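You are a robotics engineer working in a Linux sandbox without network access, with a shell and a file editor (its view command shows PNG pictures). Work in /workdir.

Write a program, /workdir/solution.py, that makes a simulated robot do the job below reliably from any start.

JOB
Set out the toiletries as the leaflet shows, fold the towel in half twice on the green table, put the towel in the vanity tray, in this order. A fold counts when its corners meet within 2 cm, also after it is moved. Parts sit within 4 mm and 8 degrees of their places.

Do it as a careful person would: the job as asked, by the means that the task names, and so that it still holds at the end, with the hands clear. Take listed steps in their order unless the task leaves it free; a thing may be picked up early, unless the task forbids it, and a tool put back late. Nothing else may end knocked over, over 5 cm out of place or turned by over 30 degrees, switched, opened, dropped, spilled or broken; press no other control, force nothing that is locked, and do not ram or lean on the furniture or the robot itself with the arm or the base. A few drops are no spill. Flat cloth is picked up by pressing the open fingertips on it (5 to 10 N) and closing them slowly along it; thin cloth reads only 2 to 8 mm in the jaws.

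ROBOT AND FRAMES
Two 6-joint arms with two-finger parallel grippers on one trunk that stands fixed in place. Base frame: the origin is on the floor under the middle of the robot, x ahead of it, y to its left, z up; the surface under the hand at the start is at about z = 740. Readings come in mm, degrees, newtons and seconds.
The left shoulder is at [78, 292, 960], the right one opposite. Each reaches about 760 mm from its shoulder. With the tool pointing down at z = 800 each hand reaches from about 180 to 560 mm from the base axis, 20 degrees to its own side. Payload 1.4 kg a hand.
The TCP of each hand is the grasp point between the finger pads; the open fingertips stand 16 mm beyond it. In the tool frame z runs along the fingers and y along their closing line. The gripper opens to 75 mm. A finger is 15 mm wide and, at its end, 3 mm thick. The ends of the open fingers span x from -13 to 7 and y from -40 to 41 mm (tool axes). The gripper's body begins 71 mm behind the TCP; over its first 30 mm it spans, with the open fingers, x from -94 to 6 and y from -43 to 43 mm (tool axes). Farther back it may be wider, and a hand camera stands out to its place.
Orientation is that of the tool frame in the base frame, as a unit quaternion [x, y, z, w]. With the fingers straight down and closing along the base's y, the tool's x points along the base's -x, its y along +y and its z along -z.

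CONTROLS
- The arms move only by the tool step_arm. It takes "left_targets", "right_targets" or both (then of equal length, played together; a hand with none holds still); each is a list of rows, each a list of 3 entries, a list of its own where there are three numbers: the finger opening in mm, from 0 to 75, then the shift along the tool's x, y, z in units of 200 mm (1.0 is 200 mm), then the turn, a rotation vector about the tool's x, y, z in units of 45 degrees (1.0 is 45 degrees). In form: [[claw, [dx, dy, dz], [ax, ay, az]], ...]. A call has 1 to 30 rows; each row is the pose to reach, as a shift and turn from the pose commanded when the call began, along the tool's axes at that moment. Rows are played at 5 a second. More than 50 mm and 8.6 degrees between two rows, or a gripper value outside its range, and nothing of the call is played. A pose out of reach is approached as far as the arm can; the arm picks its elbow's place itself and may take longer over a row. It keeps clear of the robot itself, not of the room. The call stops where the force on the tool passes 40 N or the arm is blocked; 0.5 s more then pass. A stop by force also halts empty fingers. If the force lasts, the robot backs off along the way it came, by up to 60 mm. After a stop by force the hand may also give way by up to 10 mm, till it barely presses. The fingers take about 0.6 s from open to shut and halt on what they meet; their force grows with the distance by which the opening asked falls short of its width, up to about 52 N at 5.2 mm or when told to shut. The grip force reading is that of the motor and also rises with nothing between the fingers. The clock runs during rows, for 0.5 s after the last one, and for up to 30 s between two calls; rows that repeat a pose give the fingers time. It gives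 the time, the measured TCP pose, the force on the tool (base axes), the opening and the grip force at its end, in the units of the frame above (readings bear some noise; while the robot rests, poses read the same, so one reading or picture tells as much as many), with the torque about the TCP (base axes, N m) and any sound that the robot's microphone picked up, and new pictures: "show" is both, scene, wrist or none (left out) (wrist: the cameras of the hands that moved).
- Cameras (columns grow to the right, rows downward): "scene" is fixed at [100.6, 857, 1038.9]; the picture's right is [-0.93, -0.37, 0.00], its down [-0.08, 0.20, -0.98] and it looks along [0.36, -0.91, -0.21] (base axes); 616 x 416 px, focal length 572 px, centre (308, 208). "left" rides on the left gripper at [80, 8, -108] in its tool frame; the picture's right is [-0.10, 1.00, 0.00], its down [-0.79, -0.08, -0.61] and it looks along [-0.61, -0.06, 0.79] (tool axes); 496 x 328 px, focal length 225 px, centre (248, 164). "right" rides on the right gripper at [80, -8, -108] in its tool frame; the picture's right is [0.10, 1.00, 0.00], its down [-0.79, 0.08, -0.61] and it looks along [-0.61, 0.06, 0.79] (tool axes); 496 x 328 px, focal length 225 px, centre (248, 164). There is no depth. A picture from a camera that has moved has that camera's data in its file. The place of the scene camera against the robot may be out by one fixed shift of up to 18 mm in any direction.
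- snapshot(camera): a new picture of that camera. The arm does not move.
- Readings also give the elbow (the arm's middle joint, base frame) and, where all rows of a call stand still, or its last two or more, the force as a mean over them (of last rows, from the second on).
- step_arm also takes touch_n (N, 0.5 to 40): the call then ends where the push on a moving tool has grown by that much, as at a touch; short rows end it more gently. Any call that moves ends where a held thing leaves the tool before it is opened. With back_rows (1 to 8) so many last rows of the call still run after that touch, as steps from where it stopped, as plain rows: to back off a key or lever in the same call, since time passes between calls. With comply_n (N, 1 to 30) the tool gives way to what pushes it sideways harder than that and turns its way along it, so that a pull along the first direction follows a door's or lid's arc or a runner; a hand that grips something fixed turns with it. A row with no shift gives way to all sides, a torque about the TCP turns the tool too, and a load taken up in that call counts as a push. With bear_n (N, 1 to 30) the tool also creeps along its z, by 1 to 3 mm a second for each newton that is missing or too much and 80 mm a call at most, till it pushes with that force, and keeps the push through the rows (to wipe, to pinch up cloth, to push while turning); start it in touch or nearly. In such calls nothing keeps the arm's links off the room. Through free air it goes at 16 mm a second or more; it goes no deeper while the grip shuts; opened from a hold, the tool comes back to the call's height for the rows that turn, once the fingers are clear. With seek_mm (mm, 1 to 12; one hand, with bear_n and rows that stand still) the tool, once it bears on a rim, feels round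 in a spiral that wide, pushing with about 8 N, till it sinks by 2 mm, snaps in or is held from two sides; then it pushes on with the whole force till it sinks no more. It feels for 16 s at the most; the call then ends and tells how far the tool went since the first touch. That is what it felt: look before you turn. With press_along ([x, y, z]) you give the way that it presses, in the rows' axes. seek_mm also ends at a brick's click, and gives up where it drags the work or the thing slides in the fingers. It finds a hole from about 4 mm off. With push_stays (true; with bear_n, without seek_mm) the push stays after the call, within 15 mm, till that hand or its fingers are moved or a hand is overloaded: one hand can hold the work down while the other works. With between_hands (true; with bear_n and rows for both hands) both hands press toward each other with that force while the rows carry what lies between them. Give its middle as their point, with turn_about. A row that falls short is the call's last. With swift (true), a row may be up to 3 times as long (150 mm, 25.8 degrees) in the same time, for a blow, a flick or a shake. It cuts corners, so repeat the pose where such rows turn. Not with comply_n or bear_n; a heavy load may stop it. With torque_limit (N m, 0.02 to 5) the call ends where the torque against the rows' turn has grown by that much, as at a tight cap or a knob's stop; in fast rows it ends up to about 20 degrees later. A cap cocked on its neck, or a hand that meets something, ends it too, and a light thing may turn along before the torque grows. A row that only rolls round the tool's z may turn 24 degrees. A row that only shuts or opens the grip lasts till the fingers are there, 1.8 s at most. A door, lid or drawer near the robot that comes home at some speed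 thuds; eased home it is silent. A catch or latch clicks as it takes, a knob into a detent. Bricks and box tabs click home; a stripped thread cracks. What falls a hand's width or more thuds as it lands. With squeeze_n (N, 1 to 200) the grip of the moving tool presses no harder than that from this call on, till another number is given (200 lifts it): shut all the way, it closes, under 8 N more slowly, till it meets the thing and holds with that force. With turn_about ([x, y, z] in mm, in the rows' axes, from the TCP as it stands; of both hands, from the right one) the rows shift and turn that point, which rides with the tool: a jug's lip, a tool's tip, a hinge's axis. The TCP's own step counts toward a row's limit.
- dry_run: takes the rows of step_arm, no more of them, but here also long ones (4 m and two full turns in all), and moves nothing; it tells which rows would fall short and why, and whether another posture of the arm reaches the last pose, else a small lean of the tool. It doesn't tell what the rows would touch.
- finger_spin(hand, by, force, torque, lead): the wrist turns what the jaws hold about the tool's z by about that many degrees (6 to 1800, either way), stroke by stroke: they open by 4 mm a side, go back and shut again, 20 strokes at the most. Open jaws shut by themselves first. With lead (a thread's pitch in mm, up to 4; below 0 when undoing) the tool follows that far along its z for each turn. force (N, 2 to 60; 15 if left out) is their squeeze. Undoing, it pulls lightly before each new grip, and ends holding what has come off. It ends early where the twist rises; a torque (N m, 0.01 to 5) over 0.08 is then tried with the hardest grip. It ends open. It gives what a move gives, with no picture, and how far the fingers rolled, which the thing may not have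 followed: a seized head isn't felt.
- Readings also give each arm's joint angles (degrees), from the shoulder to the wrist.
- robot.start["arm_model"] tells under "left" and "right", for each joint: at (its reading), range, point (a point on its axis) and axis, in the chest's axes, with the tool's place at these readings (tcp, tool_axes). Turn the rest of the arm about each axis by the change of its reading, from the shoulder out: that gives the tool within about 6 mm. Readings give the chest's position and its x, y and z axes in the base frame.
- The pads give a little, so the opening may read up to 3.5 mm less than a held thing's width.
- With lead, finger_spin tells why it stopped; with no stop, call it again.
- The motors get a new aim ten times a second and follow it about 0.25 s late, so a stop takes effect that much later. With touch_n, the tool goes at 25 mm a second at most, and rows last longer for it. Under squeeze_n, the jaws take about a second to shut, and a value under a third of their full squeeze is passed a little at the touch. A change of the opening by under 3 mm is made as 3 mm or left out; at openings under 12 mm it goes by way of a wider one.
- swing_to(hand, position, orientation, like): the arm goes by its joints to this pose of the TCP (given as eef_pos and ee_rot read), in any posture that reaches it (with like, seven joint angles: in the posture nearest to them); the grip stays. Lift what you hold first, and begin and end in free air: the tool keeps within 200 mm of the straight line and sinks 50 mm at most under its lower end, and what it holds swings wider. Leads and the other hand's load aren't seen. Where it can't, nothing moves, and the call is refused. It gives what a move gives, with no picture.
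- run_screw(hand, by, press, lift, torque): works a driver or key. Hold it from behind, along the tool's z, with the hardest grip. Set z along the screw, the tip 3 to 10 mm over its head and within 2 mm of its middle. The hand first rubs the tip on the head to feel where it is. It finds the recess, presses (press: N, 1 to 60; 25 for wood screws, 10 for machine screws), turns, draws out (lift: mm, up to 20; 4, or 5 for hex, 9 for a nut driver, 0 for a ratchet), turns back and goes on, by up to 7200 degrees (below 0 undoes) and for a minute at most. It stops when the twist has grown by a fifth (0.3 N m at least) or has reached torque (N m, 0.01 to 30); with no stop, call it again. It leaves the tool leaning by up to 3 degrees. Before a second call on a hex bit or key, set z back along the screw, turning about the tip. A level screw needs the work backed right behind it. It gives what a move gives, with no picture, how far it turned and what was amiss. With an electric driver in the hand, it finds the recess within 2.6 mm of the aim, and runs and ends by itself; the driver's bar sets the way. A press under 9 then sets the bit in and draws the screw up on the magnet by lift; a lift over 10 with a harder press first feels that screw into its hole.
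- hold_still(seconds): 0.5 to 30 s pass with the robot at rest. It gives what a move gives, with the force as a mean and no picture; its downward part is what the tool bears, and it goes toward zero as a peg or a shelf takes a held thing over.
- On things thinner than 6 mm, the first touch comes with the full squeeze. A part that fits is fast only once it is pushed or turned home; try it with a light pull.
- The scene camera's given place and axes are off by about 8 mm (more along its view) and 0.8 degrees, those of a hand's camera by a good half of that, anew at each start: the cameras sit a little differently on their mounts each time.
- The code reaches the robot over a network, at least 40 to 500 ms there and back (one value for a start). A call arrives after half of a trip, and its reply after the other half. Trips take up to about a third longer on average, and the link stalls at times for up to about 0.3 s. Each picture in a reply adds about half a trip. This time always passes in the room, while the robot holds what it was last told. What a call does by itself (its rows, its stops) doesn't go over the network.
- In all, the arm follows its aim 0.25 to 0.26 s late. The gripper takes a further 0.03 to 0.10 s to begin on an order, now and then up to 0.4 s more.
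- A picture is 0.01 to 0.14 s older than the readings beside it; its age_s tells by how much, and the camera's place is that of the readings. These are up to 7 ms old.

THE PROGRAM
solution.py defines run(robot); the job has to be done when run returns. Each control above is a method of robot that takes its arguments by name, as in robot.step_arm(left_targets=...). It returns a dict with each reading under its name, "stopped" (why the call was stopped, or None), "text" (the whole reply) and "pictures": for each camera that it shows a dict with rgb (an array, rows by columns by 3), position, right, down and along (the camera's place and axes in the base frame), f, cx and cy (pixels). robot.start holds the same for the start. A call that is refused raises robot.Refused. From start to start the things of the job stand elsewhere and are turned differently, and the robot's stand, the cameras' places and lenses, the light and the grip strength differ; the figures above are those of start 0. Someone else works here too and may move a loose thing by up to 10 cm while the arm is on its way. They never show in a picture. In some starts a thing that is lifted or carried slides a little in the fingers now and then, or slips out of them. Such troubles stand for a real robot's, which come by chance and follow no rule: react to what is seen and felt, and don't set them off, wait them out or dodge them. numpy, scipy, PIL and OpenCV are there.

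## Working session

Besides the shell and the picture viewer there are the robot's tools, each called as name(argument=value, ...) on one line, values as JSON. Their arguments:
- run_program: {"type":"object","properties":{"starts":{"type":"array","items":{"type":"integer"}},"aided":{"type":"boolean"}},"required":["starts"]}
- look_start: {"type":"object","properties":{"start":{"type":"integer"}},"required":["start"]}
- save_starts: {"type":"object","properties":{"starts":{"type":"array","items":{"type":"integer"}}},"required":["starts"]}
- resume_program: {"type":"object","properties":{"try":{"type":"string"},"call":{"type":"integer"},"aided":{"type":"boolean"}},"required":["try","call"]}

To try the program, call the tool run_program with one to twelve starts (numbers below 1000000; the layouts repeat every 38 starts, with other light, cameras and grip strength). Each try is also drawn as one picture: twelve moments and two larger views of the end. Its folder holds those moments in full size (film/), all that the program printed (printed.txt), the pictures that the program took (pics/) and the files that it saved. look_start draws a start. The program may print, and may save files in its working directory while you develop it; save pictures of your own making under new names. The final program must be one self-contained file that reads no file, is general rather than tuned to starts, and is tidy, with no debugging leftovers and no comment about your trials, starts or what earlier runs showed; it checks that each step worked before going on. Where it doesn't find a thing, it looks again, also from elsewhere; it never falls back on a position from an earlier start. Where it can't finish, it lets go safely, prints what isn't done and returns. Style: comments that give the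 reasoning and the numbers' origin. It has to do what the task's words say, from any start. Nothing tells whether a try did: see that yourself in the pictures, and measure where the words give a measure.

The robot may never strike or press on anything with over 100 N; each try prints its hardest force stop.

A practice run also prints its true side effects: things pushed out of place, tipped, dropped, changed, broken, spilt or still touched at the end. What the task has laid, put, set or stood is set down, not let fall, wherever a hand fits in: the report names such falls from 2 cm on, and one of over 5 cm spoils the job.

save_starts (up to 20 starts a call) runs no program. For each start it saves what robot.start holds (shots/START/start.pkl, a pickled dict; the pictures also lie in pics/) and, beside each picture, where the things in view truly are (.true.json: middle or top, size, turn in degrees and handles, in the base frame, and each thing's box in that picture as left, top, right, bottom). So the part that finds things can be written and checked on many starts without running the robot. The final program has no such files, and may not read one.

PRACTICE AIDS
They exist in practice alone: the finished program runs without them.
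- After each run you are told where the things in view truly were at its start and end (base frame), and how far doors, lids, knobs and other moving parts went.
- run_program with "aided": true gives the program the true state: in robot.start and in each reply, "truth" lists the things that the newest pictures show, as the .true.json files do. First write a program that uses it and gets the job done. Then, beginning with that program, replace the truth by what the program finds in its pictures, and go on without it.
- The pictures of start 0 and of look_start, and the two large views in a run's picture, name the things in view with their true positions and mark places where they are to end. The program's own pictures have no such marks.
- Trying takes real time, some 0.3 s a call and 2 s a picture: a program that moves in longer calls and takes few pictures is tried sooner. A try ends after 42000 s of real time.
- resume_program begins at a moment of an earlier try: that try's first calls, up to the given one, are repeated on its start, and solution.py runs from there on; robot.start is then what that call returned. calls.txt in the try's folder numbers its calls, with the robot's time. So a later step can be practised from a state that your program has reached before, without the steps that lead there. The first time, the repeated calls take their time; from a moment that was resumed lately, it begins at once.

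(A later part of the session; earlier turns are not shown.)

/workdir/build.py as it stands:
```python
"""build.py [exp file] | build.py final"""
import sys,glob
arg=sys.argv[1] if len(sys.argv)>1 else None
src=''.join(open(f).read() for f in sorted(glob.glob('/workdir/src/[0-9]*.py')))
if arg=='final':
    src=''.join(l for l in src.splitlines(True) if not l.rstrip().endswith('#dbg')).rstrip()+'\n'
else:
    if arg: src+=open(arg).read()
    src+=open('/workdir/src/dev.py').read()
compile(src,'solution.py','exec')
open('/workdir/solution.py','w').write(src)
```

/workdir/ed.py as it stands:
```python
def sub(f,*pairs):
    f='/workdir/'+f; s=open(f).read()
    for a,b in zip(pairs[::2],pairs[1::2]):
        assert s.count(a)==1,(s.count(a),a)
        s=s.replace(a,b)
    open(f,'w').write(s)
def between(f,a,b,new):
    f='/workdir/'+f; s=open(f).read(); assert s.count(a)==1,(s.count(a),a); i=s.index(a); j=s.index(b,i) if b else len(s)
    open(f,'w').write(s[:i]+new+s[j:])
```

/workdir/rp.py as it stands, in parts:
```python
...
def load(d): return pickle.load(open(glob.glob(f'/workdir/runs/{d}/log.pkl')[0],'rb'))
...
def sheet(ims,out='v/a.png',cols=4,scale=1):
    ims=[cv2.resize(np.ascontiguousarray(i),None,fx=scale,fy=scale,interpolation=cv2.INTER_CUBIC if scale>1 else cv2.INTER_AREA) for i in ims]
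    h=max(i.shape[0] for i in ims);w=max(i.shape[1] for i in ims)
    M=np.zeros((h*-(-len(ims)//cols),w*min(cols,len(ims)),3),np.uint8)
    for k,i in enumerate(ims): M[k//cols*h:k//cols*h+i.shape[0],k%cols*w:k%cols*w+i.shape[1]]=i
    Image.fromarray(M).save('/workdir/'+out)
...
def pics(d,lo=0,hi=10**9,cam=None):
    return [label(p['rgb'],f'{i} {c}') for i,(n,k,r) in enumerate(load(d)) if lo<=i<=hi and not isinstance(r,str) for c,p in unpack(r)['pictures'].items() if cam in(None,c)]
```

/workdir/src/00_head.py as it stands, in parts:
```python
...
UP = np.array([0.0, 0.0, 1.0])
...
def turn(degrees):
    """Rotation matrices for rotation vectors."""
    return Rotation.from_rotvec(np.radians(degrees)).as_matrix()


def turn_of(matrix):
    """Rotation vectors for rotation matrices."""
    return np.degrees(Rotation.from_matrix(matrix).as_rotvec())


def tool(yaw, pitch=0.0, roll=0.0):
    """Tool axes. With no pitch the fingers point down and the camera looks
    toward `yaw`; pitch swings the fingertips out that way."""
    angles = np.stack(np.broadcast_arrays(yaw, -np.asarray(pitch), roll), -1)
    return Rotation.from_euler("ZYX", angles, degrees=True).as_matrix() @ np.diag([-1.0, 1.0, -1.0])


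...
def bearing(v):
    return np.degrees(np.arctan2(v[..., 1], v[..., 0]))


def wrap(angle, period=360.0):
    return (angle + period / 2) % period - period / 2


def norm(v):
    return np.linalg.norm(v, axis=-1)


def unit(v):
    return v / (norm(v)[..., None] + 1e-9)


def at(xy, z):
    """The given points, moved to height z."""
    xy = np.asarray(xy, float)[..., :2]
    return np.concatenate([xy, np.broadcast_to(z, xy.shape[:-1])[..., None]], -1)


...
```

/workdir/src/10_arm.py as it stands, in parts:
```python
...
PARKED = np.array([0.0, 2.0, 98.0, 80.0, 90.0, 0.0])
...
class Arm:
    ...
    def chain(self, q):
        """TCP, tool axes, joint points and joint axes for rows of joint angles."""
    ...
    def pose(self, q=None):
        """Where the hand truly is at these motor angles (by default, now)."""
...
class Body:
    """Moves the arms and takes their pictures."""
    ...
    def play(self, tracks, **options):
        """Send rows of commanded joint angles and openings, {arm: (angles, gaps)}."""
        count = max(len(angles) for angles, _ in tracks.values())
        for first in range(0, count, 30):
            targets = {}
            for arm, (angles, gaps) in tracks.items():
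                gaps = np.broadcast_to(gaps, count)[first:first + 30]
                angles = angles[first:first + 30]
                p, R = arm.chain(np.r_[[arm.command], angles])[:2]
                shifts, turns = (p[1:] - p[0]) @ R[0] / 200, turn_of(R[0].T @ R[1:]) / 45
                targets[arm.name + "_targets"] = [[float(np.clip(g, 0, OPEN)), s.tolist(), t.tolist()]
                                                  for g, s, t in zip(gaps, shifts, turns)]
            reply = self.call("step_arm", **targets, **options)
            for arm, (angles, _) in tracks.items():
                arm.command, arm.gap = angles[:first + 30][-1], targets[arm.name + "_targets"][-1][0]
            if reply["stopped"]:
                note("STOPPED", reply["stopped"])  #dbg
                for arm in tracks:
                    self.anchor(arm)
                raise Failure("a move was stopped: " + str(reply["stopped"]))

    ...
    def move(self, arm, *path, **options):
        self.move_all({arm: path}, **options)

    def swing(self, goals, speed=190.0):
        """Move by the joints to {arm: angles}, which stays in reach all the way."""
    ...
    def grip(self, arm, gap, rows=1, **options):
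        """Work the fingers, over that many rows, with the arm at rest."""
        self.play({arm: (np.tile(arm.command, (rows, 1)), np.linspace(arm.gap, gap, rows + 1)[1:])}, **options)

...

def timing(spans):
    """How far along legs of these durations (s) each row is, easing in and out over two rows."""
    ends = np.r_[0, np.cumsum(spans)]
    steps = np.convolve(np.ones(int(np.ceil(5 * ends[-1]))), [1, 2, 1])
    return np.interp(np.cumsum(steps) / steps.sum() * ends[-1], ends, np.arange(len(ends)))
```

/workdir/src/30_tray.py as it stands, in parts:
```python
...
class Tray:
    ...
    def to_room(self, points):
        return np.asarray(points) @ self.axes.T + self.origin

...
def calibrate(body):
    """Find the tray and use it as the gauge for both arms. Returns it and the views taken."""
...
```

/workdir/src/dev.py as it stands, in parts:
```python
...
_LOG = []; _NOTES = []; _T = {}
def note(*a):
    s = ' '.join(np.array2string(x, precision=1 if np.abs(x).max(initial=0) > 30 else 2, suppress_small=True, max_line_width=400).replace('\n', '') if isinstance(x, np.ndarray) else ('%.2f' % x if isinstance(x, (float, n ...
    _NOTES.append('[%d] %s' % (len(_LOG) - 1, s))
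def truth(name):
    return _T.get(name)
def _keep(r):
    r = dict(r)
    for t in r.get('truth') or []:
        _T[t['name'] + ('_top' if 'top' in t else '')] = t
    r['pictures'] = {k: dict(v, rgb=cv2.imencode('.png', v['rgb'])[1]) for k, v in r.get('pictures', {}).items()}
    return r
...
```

```bash
cd /workdir; cut -c1-330 runs/008_start0/notes.txt | head -52; for s in 26 19; do grep -E "adjust|tray|>>|False|REF|real|press 7(57|45|33|21|03)" runs/008_start$s/notes.txt | cut -c1-330; done; grep settle runs/008_start19/notes.txt
```

```text
[10] cal view right [ 39.2  -0.3  54.   72.1 119.8 -66.5] 135 64 True
[12] cal view right [  3.9  43.2  61.5  57.5  67.8 -61.7] 185 62 True
[14] cal view right [ 54.1  32.4  87.4  69.5 120.7 -30.8] 174 76 True
[16] cal view right [  5.6  -3.8 118.1  51.8  55.  -30.6] 117 76 True
[18] cal view right [ 3.5 43.8 72.5 82.5 61.7 55.8] 124 13 False
[20] cal view right [ 35.7   1.1 118.4  37.5 123.8  66.1] 184 76 True
[22] cal view right [15.9 -3.1 62.4 65.8 62.7 83.6] 134 61 True
[24] cal view left [ 19.3   0.7  45.   71.3  85.8 -81.5] 190 72 True
[26] cal view left [ 47.5  44.3  63.7  38.2 114.8 -71.7] 173 64 True
[28] cal view left [ 26.7  -1.9 116.7  38.4  56.5 -48. ] 191 76 True
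[30] cal view left [  7.6   7.6 100.7  78.2  69.   48.3] 183 76 True
[32] cal view left [ 58.3  18.3 105.   23.8 121.2  50.8] 207 76 True
[34] cal view left [ 49.3  51.3  46.1  81.2 104.2  71.7] 206 69 True
[36] cal view left [30.1 -1.3 62.9 58.6 58.4 80.1] 156 76 True
[36] adjust [ 3.84  4.59  2.25  4.07  4.89  3.4   2.48  8.03  2.73  5.34 10.44  7.16  6.33  3.82] [ 505.3 -129.1   -0.4   -0.1    0.1   -0.2    4.3    0.6   -0.9    0.2   -1.3   -1.5    0.1   -0.1    0.    -0.    -1.4   -1.8   -0.1    0.1   -0.5    3.2   -1.8   -2.    -0.2    1.3   -6.2    0.1   -0.1   -0.2    2.6    1.5    1.5]
[36] tray [ 505.3 -129.1    0. ] -0.36 {'name': 'vanity tray', 'centre': [520.0, -125.0, 752.0], 'size': [284.0, 276.0, 24.0], 'yaw': -90.0, 'tilt': 0, 'foot_top_z': [740.0, 764.0]}
[38] move [-0.46 -0.25  0.69]
[38]    settle [-0.46 -0.25  0.69] [-0.46 -0.25  0.69] [-0.46 -0.25  0.69] [-0.46 -0.25  0.69]
[41]    settle [-2.29 -0.6  -3.27] [-0.18 -0.91  0.98] [-0.41 -0.14  0.2 ] [-0.41 -0.14  0.2 ]
[42] move [-0.48 -0.94 -0.85]
[44]    settle [ 0.85 -0.76  0.85] [ 0.18  0.33 -0.22] [ 0.18  0.33 -0.22] [ 0.18  0.33 -0.22]
[46]    settle [-0.59  0.36  0.39] [-0.29 -0.32 -0.99] [-0.29 -0.32 -0.99] [-0.29 -0.32 -0.99]
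[47] move [-0.02  0.31  1.17]
[47]    settle [-0.02  0.31  1.17] [-0.02  0.31  1.17] [-0.02  0.31  1.17] [-0.02  0.31  1.17]
[50]    settle [-1.53 -0.63 -5.67] [-1.52 -0.28  1.28] [-0.04  0.08  0.04] [-0.04  0.08  0.04]
[51] move [-0.87  0.32 -1.49]
[55]    settle [2.22 1.41 2.06] [ 1.03 -0.14  0.49] [-0.52 -0.5  -1.22] [-0.67 -1.12 -0.56]
[57]    settle [-1.19 -0.45 -1.57] [-0.08 -0.32  1.31] [-0.08 -0.32  1.31] [-0.08 -0.32  1.31]
[58] move [-1.03 -0.79 -1.25]
[60]    settle [-1.55 -0.93 -0.34] [ 0.62 -0.18  0.23] [ 0.62 -0.18  0.23] [ 0.62 -0.18  0.23]
[64]    settle [-2.43 -1.34 -3.77] [-2.33 -0.6  -1.37] [1.63 1.87 1.28] [-0.89 -1.31 -0.12]
[66] press 775 [428.7 -93.  782.2] tip 766.62 766.33 [1.1 0.8 1.8] [ 0.19  0.74  0.53 -0.48  0.19 -0.1 ]
[67] press 769 [427.2 -93.9 776. ] tip 760.37 760.03 [-3.5 -0.7  2.4] [ 0.03  0.76  0.39 -0.73  0.17 -0.09]
[68] press 763 [428.  -93.4 770.2] tip 754.56 754.24 [ 0.3 -0.4  1.4] [ 0.09  0.72  0.53 -0.71  0.19 -0.1 ]
[69] press 757 [428.4 -93.2 765.1] tip 749.52 749.21 [-0.2  0.   0.9] [ 0.09  0.81  0.61 -0.82  0.19 -0.1 ]
[70] press 751 [428.5 -93.1 761.4] tip 745.81 745.50 [-2.4 -0.2  5. ] [ 0.04  1.04  0.76 -1.25  0.17 -0.09]
[71] press 745 [428.6 -93.1 760.9] tip 745.33 745.01 [-1.  -1.5  4.7] [ 0.05  1.7   0.94 -2.07  0.17 -0.09]
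[72] press 739 [428.5 -93.1 760.3] tip 744.69 744.37 [-2.3 -0.3  6.9] [ 0.09  2.35  1.08 -2.89  0.19 -0.1 ]
[73] press 733 [428.6 -93.1 759.9] tip 744.31 744.00 [-2.8 -2.2  8.7] [ 0.11  3.07  1.16 -3.67  0.18 -0.1 ]
[74] press 727 [428.6 -93.1 759.4] tip 743.82 743.50 [-7.4 -3.3 12.6] [ 0.11  3.74  1.31 -4.54  0.18 -0.1 ]
[75] press 721 [428.4 -93.1 758.7] tip 743.13 742.80 [-4.9 -3.1 15.7] [ 0.1   4.36  1.48 -5.47  0.19 -0.1 ]
[76] press 715 [428.6 -93.1 758.2] tip 742.61 742.27 [-4.8 -1.2 17.6] [ 0.23  5.11  1.48 -6.18  0.17 -0.09]
[77] press 709 [428.7 -93.  757.7] tip 742.09 741.75 [-6.  -3.8 20.8] [ 0.21  5.75  1.65 -7.1   0.18 -0.1 ]
[78] press 703 [428.8 -93.  757.2] tip 741.65 741.28 [-5.8 -3.3 22.2] [ 0.16  6.37  1.88 -8.1   0.16 -0.09]
[79] REFUSED step_arm row 1 steps farther than a row can; nothing moved
[79] Traceback (most recent call last):
  File "solution.py", line 737, in run
    try: _run(_Logged(robot))
         ~~~~^^^^^^^^^^^^^^^^
  File "solution.py", line 705, in run
    body.move(arm, (p + 100 * UP, R))
    ~~~~~~~~~^^^^^^^^^^^^^^^^^^^^^^^^
[21] cal view left [ 54.4  10.2  92.8  70.6  96.  -82.8] 19 11 False
[33] adjust [4.89 5.37 4.92 7.69 5.58 6.81 2.88 5.25 2.58 3.73 2.74 3.23 3.12 2.89 4.19] [ 458.7 -276.4    0.2    0.2   -0.3    0.2    2.     0.6    0.3   -2.2   -1.4   -1.4    0.6   -0.1    0.3   -3.9    1.     0.2    0.2   -0.5    0.8    2.8    0.     2.6    2.2    1.4   -3.1    0.4    0.    -0.2   -2.9   -2.1   12.3]
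[33] tray [ 458.7 -276.4    0. ] 0.15 {'name': 'vanity tray', 'centre': [470.0, -275.0, 752.0], 'size': [284.0, 276.0, 24.0], 'yaw': -90.0, 'tilt': 0, 'foot_top_z': [740.0, 764.0]}
[73] press 757 [ 381.9 -242.1  762.5] tip 746.93 746.60 [ 0.1 -0.7  2.5] [ 0.11  0.68  0.56 -0.74  0.2   0.2 ]
[75] press 745 [ 382.1 -242.1  760.8] tip 745.20 744.89 [-2.1 -0.9 10.2] [ 0.13  2.33  0.83 -2.58  0.2   0.2 ]
[77] press 733 [ 382.2 -242.1  759.8] tip 744.21 743.90 [-3.1 -0.5 17. ] [ 0.14  4.12  1.08 -4.62  0.19  0.2 ]
[79] press 721 [ 382.3 -242.1  758.5] tip 742.93 742.59 [-4.7 -1.1 24.9] [ 0.09  5.73  1.51 -6.95  0.17  0.21]
[82] press 703 [ 380.6 -242.7  754.2] tip 738.71 738.22 [-6.2 -0.4 34.2] [  0.08   7.67   2.15 -10.66   0.07   0.21]
[83] REFUSED step_arm row 1 steps farther than a row can; nothing moved
[83] real 96.43 cpu 2.78
[36] adjust [ 4.23  2.33  3.14  3.43  4.41  2.79  2.18  4.9   6.45  3.01  4.86  7.55  5.45 13.24  3.51] [607.2 207.2  44.8   0.2  -0.1  -0.5  -3.5   0.6   0.5  -7.9   0.3   0.8   0.1  -0.   -0.1  -2.6  -0.1  -0.9  -0.1  -0.5   0.3   0.2   0.5  -0.3   7.9  -0.3  -0.6  -0.3   0.3   0.    5.3   5.6  -1.2]
[36] tray [607.2 207.2   0. ] 44.84 {'name': 'vanity tray', 'centre': [598.0, 209.0, 752.0], 'size': [284.0, 276.0, 24.0], 'yaw': -45.0, 'tilt': 0, 'foot_top_z': [740.0, 764.0]}
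[85] press 757 [529.  174.5 764.9] tip 748.40 749.93 [0.2 0.7 1.2] [-0.06  0.9   0.17 -0.4  -0.15 -0.26]
[87] press 745 [529.9 174.3 762.3] tip 745.78 747.34 [-0.1  1.   5. ] [-0.07  2.    0.42 -1.55 -0.15 -0.26]
[89] press 733 [530.  174.3 761.9] tip 745.35 746.91 [-4.3  1.6 11.2] [-0.06  3.39  0.72 -3.28 -0.16 -0.26]
[91] press 721 [530.  174.2 761.2] tip 744.71 746.27 [-9.2  3.3 15.7] [-0.07  4.87  0.79 -4.82 -0.15 -0.26]
[94] press 703 [530.1 174.  760.9] tip 744.36 745.90 [-11.6   3.8  24. ] [-0.01  7.13  0.97 -7.44  0.06 -0.27]
[95] REFUSED step_arm row 1 steps farther than a row can; nothing moved
[95] real 95.73 cpu 2.97
[42]    settle [-0.69 -0.66 -0.99] [-1.94 -0.02 -3.28] [2.42 0.45 1.68] [0.99 1.46 0.72]
[46]    settle [-1.23 -0.98  0.75] [ 0.8  -0.98  0.6 ] [-0.45  0.72 -0.28] [-2.25 -0.41 -2.04]
[50]    settle [-0.85 -0.05 -0.67] [ 1.95 -0.58  2.13] [ 0.44 -0.49  0.24] [ 0.44 -0.49  0.24]
[54]    settle [-1.31  0.79 -0.45] [ 0.31 -1.8   0.69] [ 0.62 -1.55  0.66] [0.53 1.82 0.41]
[59]    settle [-2.97  0.05 -3.09] [ 1.49 -0.41  2.1 ] [ 1.03 -0.84  0.93] [-1.45 -0.33 -1.79]
[63]    settle [-0.14 -1.45 -3.28] [-0.8  -0.24 -0.75] [-1.9   0.31 -2.3 ] [ 1.47 -1.04  1.52]
[67]    settle [-2.19  0.5  -1.91] [ 0.69  0.68 -1.16] [-0.14  0.28  0.61] [-0.14  0.28  0.61]
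[71]    settle [ 0.44 -0.16 -1.8 ] [-0.95  0.96 -0.33] [ 2.69 -0.39  0.01] [ 0.28 -0.63  0.82]
[76]    settle [-2.3   0.18 -4.21] [ 0.13 -0.02 -3.78] [-3.39  0.57 -1.63] [0.11 0.5  0.32]
[80]    settle [ 2.11 -0.34  0.6 ] [-3.98  0.77 -2.15] [ 0.64  0.38 -0.3 ] [ 0.12 -0.29  0.81]
```

```bash
cd /workdir; python3 - <<'E'
from ed import *
sub('src/10_arm.py',
"""        count = max(len(angles) for angles, _ in tracks.values())
        for first in range(0, count, 30):
            targets = {}
            for arm, (angles, gaps) in tracks.items():
                gaps = np.broadcast_to(gaps, count)[first:first + 30]
                angles = angles[first:first + 30]
""","""        tracks = split_long_rows(tracks)
        for first in range(0, max(len(angles) for angles, _ in tracks.values()), 30):
            targets = {}
            for arm, (angles, gaps) in tracks.items():
                angles, gaps = angles[first:first + 30], gaps[first:first + 30]
""",
"def timing(spans):",'''def split_long_rows(tracks):
    """Put in rows wherever a step would come near the limit of 50 mm and 8.6 degrees."""
    rows, parts = {}, 1
    for arm, (angles, gaps) in tracks.items():
        rows[arm] = np.c_[np.r_[[arm.command], angles], np.r_[arm.gap, np.broadcast_to(gaps, len(angles))]]
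        p, R = arm.chain(rows[arm][:, :6])[:2]
        sizes = np.maximum(norm(np.diff(p, axis=0)) / 48, norm(turn_of(R[1:] @ R[:-1].transpose(0, 2, 1))) / 7.6)
        parts = np.maximum(parts, np.ceil(sizes).astype(int))
    for arm, r in rows.items():
        rows[arm] = np.concatenate([np.linspace(a, b, n + 1)[1:] for a, b, n in zip(r, r[1:], parts)])
    return {arm: (r[:, :6], r[:, 6]) for arm, r in rows.items()}


def timing(spans):''')
open('src/dev.py','a').write('''
def _unpack(r):
    return dict(r, pictures={k: dict(v, rgb=cv2.imdecode(v['rgb'], 1)) for k, v in r['pictures'].items()})
class _Replay:
    class Refused(Exception): pass
    def __init__(s, d): s.L = _pickle.load(open('/workdir/runs/%s/log.pkl' % d, 'rb')); s.i = 0; s.start = _unpack(s.L[0][2])
    def __getattr__(s, n):
        def f(**k):
            s.i += 1; assert s.L[s.i][0] == n
            if isinstance(s.L[s.i][2], str): raise s.Refused(s.L[s.i][2])
            _LOG.append(s.L[s.i]); _keep(dict(s.L[s.i][2], pictures={}))
            return _unpack(s.L[s.i][2])
        return f
def mine(tray, p):
    """true base coordinates -> the program's frame"""
    t = truth('vanity tray_top')
    return tray.to_room((np.array(p) - at(t['top'], 0)) @ turn((t['yaw'] + 90) * UP) + [0, 34, 0])
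''')
E
cat > exp/e2.py <<'E'
def run(robot):
    import os
    note('workdir', os.path.exists('/workdir/runs'), os.getcwd())
    body = Body(robot)
    tray, views = calibrate(body)
    body.swing({a: PARKED for a in body.arms})
    L, Rt = body.arms
    def st(tag, *cams):
        for c in cams or ('scene',): robot.snapshot(camera=c)
        t = truth('towel'); note(tag, mine(tray, t['own_corners']).round(), t['lies_open'], t['top_z'], 'gap', L.opening, 'tcp', L.pose()[0], L.force)
        return mine(tray, t['own_corners']), mine(tray, t['centre'])
    C, c = st('start', 'left')
    k = norm(C - c).argmax()
    inw = unit(at(c - C[k], 0))
    g = C[k] + 28 * inw
    R = tool(wrap(bearing(inw), 180), 0)
    body.move(L, (at(g, 850), R, 36), (at(g, 790), R))
    st('above', 'left', 'scene')
    body.move(L, (at(g, 748), R), speed=50)
    st('pressed', 'left', 'scene')
    body.grip(L, 0, rows=8)
    st('shut', 'left', 'scene')
    body.move(L, (at(g, 830), R), speed=80)
    st('up', 'left', 'scene')
    body.move(L, (at(c - [60, 0, 0], 950), tool(0, 10)), (at(c - [60, 0, 0], 1180), tool(0, 50)))
    st('high', 'left', 'scene')
    body.move(L, (at(c - [60, 0, 0], 1260), tool(0, 70)))
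    body.move(Rt, (np.array([330, -40, 980.]), tool(65, 50)))
    st('higher', 'right', 'scene')
    body.swing({Rt: PARKED})
    body.move(L, (np.array([480, 120, 1150.]), tool(0, 45)), (np.array([450, 330, 920.]), tool(0, 20)), (np.array([430, 600, 790.]), tool(10, 10)))
    st('laid', 'scene')
    body.grip(L, 60)
    body.move(L, (np.array([430, 600, 860.]), tool(10, 10)))
    body.swing({L: PARKED})
    st('end', 'left', 'scene')
E
python3 build.py exp/e2.py
```

```text
(no output)
```

run_program(starts=[13], aided=true)

```text
start 13: the program ran to its end; ended at 103 s after 65 calls; force stops 0; side effects: none; picture: runs/009_start13/film.png
truly, at the start (base frame, mm): lotion bottle middle [270.0, 115.0, 779.0], turned -143.0 degrees; mouthwash bottle middle [284.0, -80.0, 779.0], turned -58.0 degrees; bath gel bottle middle [272.0, -160.0, 779.0], turned 47.0 degrees; dental kit middle [286.0, -343.0, 785.0], turned 84.0 degrees; wrapped soap middle [260.0, -235.0, 750.0], turned -89.0 degrees; towel middle [490.0, 289.0, 761.0], its own corners [[498.0, 322.0, 743.0], [557.0, 204.0, 743.0], [498.0, 183.0, 768.0], [399.0, 400.0, 743.0]], 30% lying open; green table top [580.0, 170.0, 740.0], turned -90.0 degrees; vanity tray top [470.0, -91.0, 746.0], turned -90.0 degrees; vanity tray middle [470.0, -125.0, 752.0], turned -90.0 degrees
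truly, at the end (base frame, mm): lotion bottle middle [270.0, 115.0, 779.0], turned -143.0 degrees; mouthwash bottle middle [284.0, -80.0, 779.0], turned -58.0 degrees; bath gel bottle middle [272.0, -160.0, 779.0], turned 47.0 degrees; dental kit middle [286.0, -343.0, 785.0], turned 84.0 degrees; wrapped soap middle [260.0, -235.0, 750.0], turned -89.0 degrees; towel middle [489.0, 289.0, 761.0], its own corners [[498.0, 322.0, 743.0], [557.0, 204.0, 743.0], [498.0, 183.0, 768.0], [396.0, 401.0, 743.0]], 30% lying open; green table top [580.0, 170.0, 740.0], turned -90.0 degrees; vanity tray top [470.0, -91.0, 746.0], turned -90.0 degrees; vanity tray middle [470.0, -125.0, 752.0], turned -90.0 degrees
```

```bash
cd /workdir; d=$(ls -d runs/*_start13 | tail -1); grep -v "cal view" $d/notes.txt | cut -c1-250; python3 -c "
from rp import *
sheet(pics('${d#runs/}',38),cols=4,scale=0.8)"
```

```text
[0] workdir True /workdir/runs/009_start13
[36] adjust [4.03 1.59 4.32 3.54 2.75 3.02 5.02 3.23 3.77 5.9  2.92 3.1  3.29 4.53 2.26] [ 462.2 -125.     0.2    0.4   -0.1   -0.1    0.5    0.8   -1.3   -6.2   -0.5   -0.6   -0.2    0.1   -0.2    2.6    4.9    3.4    0.1    0.    -0.     3.8    1.4
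[38] start [[489. 322. 743.] [548. 204. 743.] [489. 183. 768.] [390. 400. 743.]] 0.30 817.00 gap 74.90 tcp [286.1 301.9 999.9] [ 1.5 -0.8  0.9]
[41] above [[489. 322. 743.] [548. 204. 743.] [489. 183. 768.] [390. 400. 743.]] 0.30 817.00 gap 36.20 tcp [407.6 377.9 788.8] [-0.8 -0.9  1.9]
[44] pressed [[489. 322. 743.] [548. 204. 743.] [489. 183. 768.] [391. 400. 743.]] 0.30 817.00 gap 36.00 tcp [408.  378.8 758.3] [-0.6 -1.6  9.6]
[47] shut [[489. 322. 743.] [548. 204. 743.] [489. 183. 768.] [388. 400. 743.]] 0.30 817.00 gap 0.00 tcp [415.3 383.9 758.1] [0.4 0.1 8.2]
[50] up [[489. 322. 743.] [548. 204. 743.] [489. 183. 768.] [387. 401. 743.]] 0.30 816.00 gap 0.00 tcp [406.4 377.7 828.7] [-0.9 -0.3 -2.1]
[53] high [[489. 322. 743.] [548. 204. 743.] [489. 183. 768.] [387. 401. 743.]] 0.30 816.00 gap 0.00 tcp [ 419.4  289.  1179.9] [ 0.1  0.8 -1.6]
[57] higher [[489. 322. 743.] [548. 204. 743.] [489. 183. 768.] [387. 401. 743.]] 0.30 816.00 gap 0.00 tcp [ 419.6  289.  1258. ] [2.2 1.2 2.3]
[60] laid [[489. 322. 743.] [548. 204. 743.] [489. 183. 768.] [387. 401. 743.]] 0.30 816.00 gap 0.00 tcp [429.8 599.4 791.7] [-5.3 -5.   0.2]
[65] end [[489. 322. 743.] [548. 204. 743.] [489. 183. 768.] [387. 401. 743.]] 0.30 816.00 gap 59.80 tcp [ 285.3  301.4 1001.1] [2.6 0.9 0.9]
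[65] real 100.86 cpu 3.08
```

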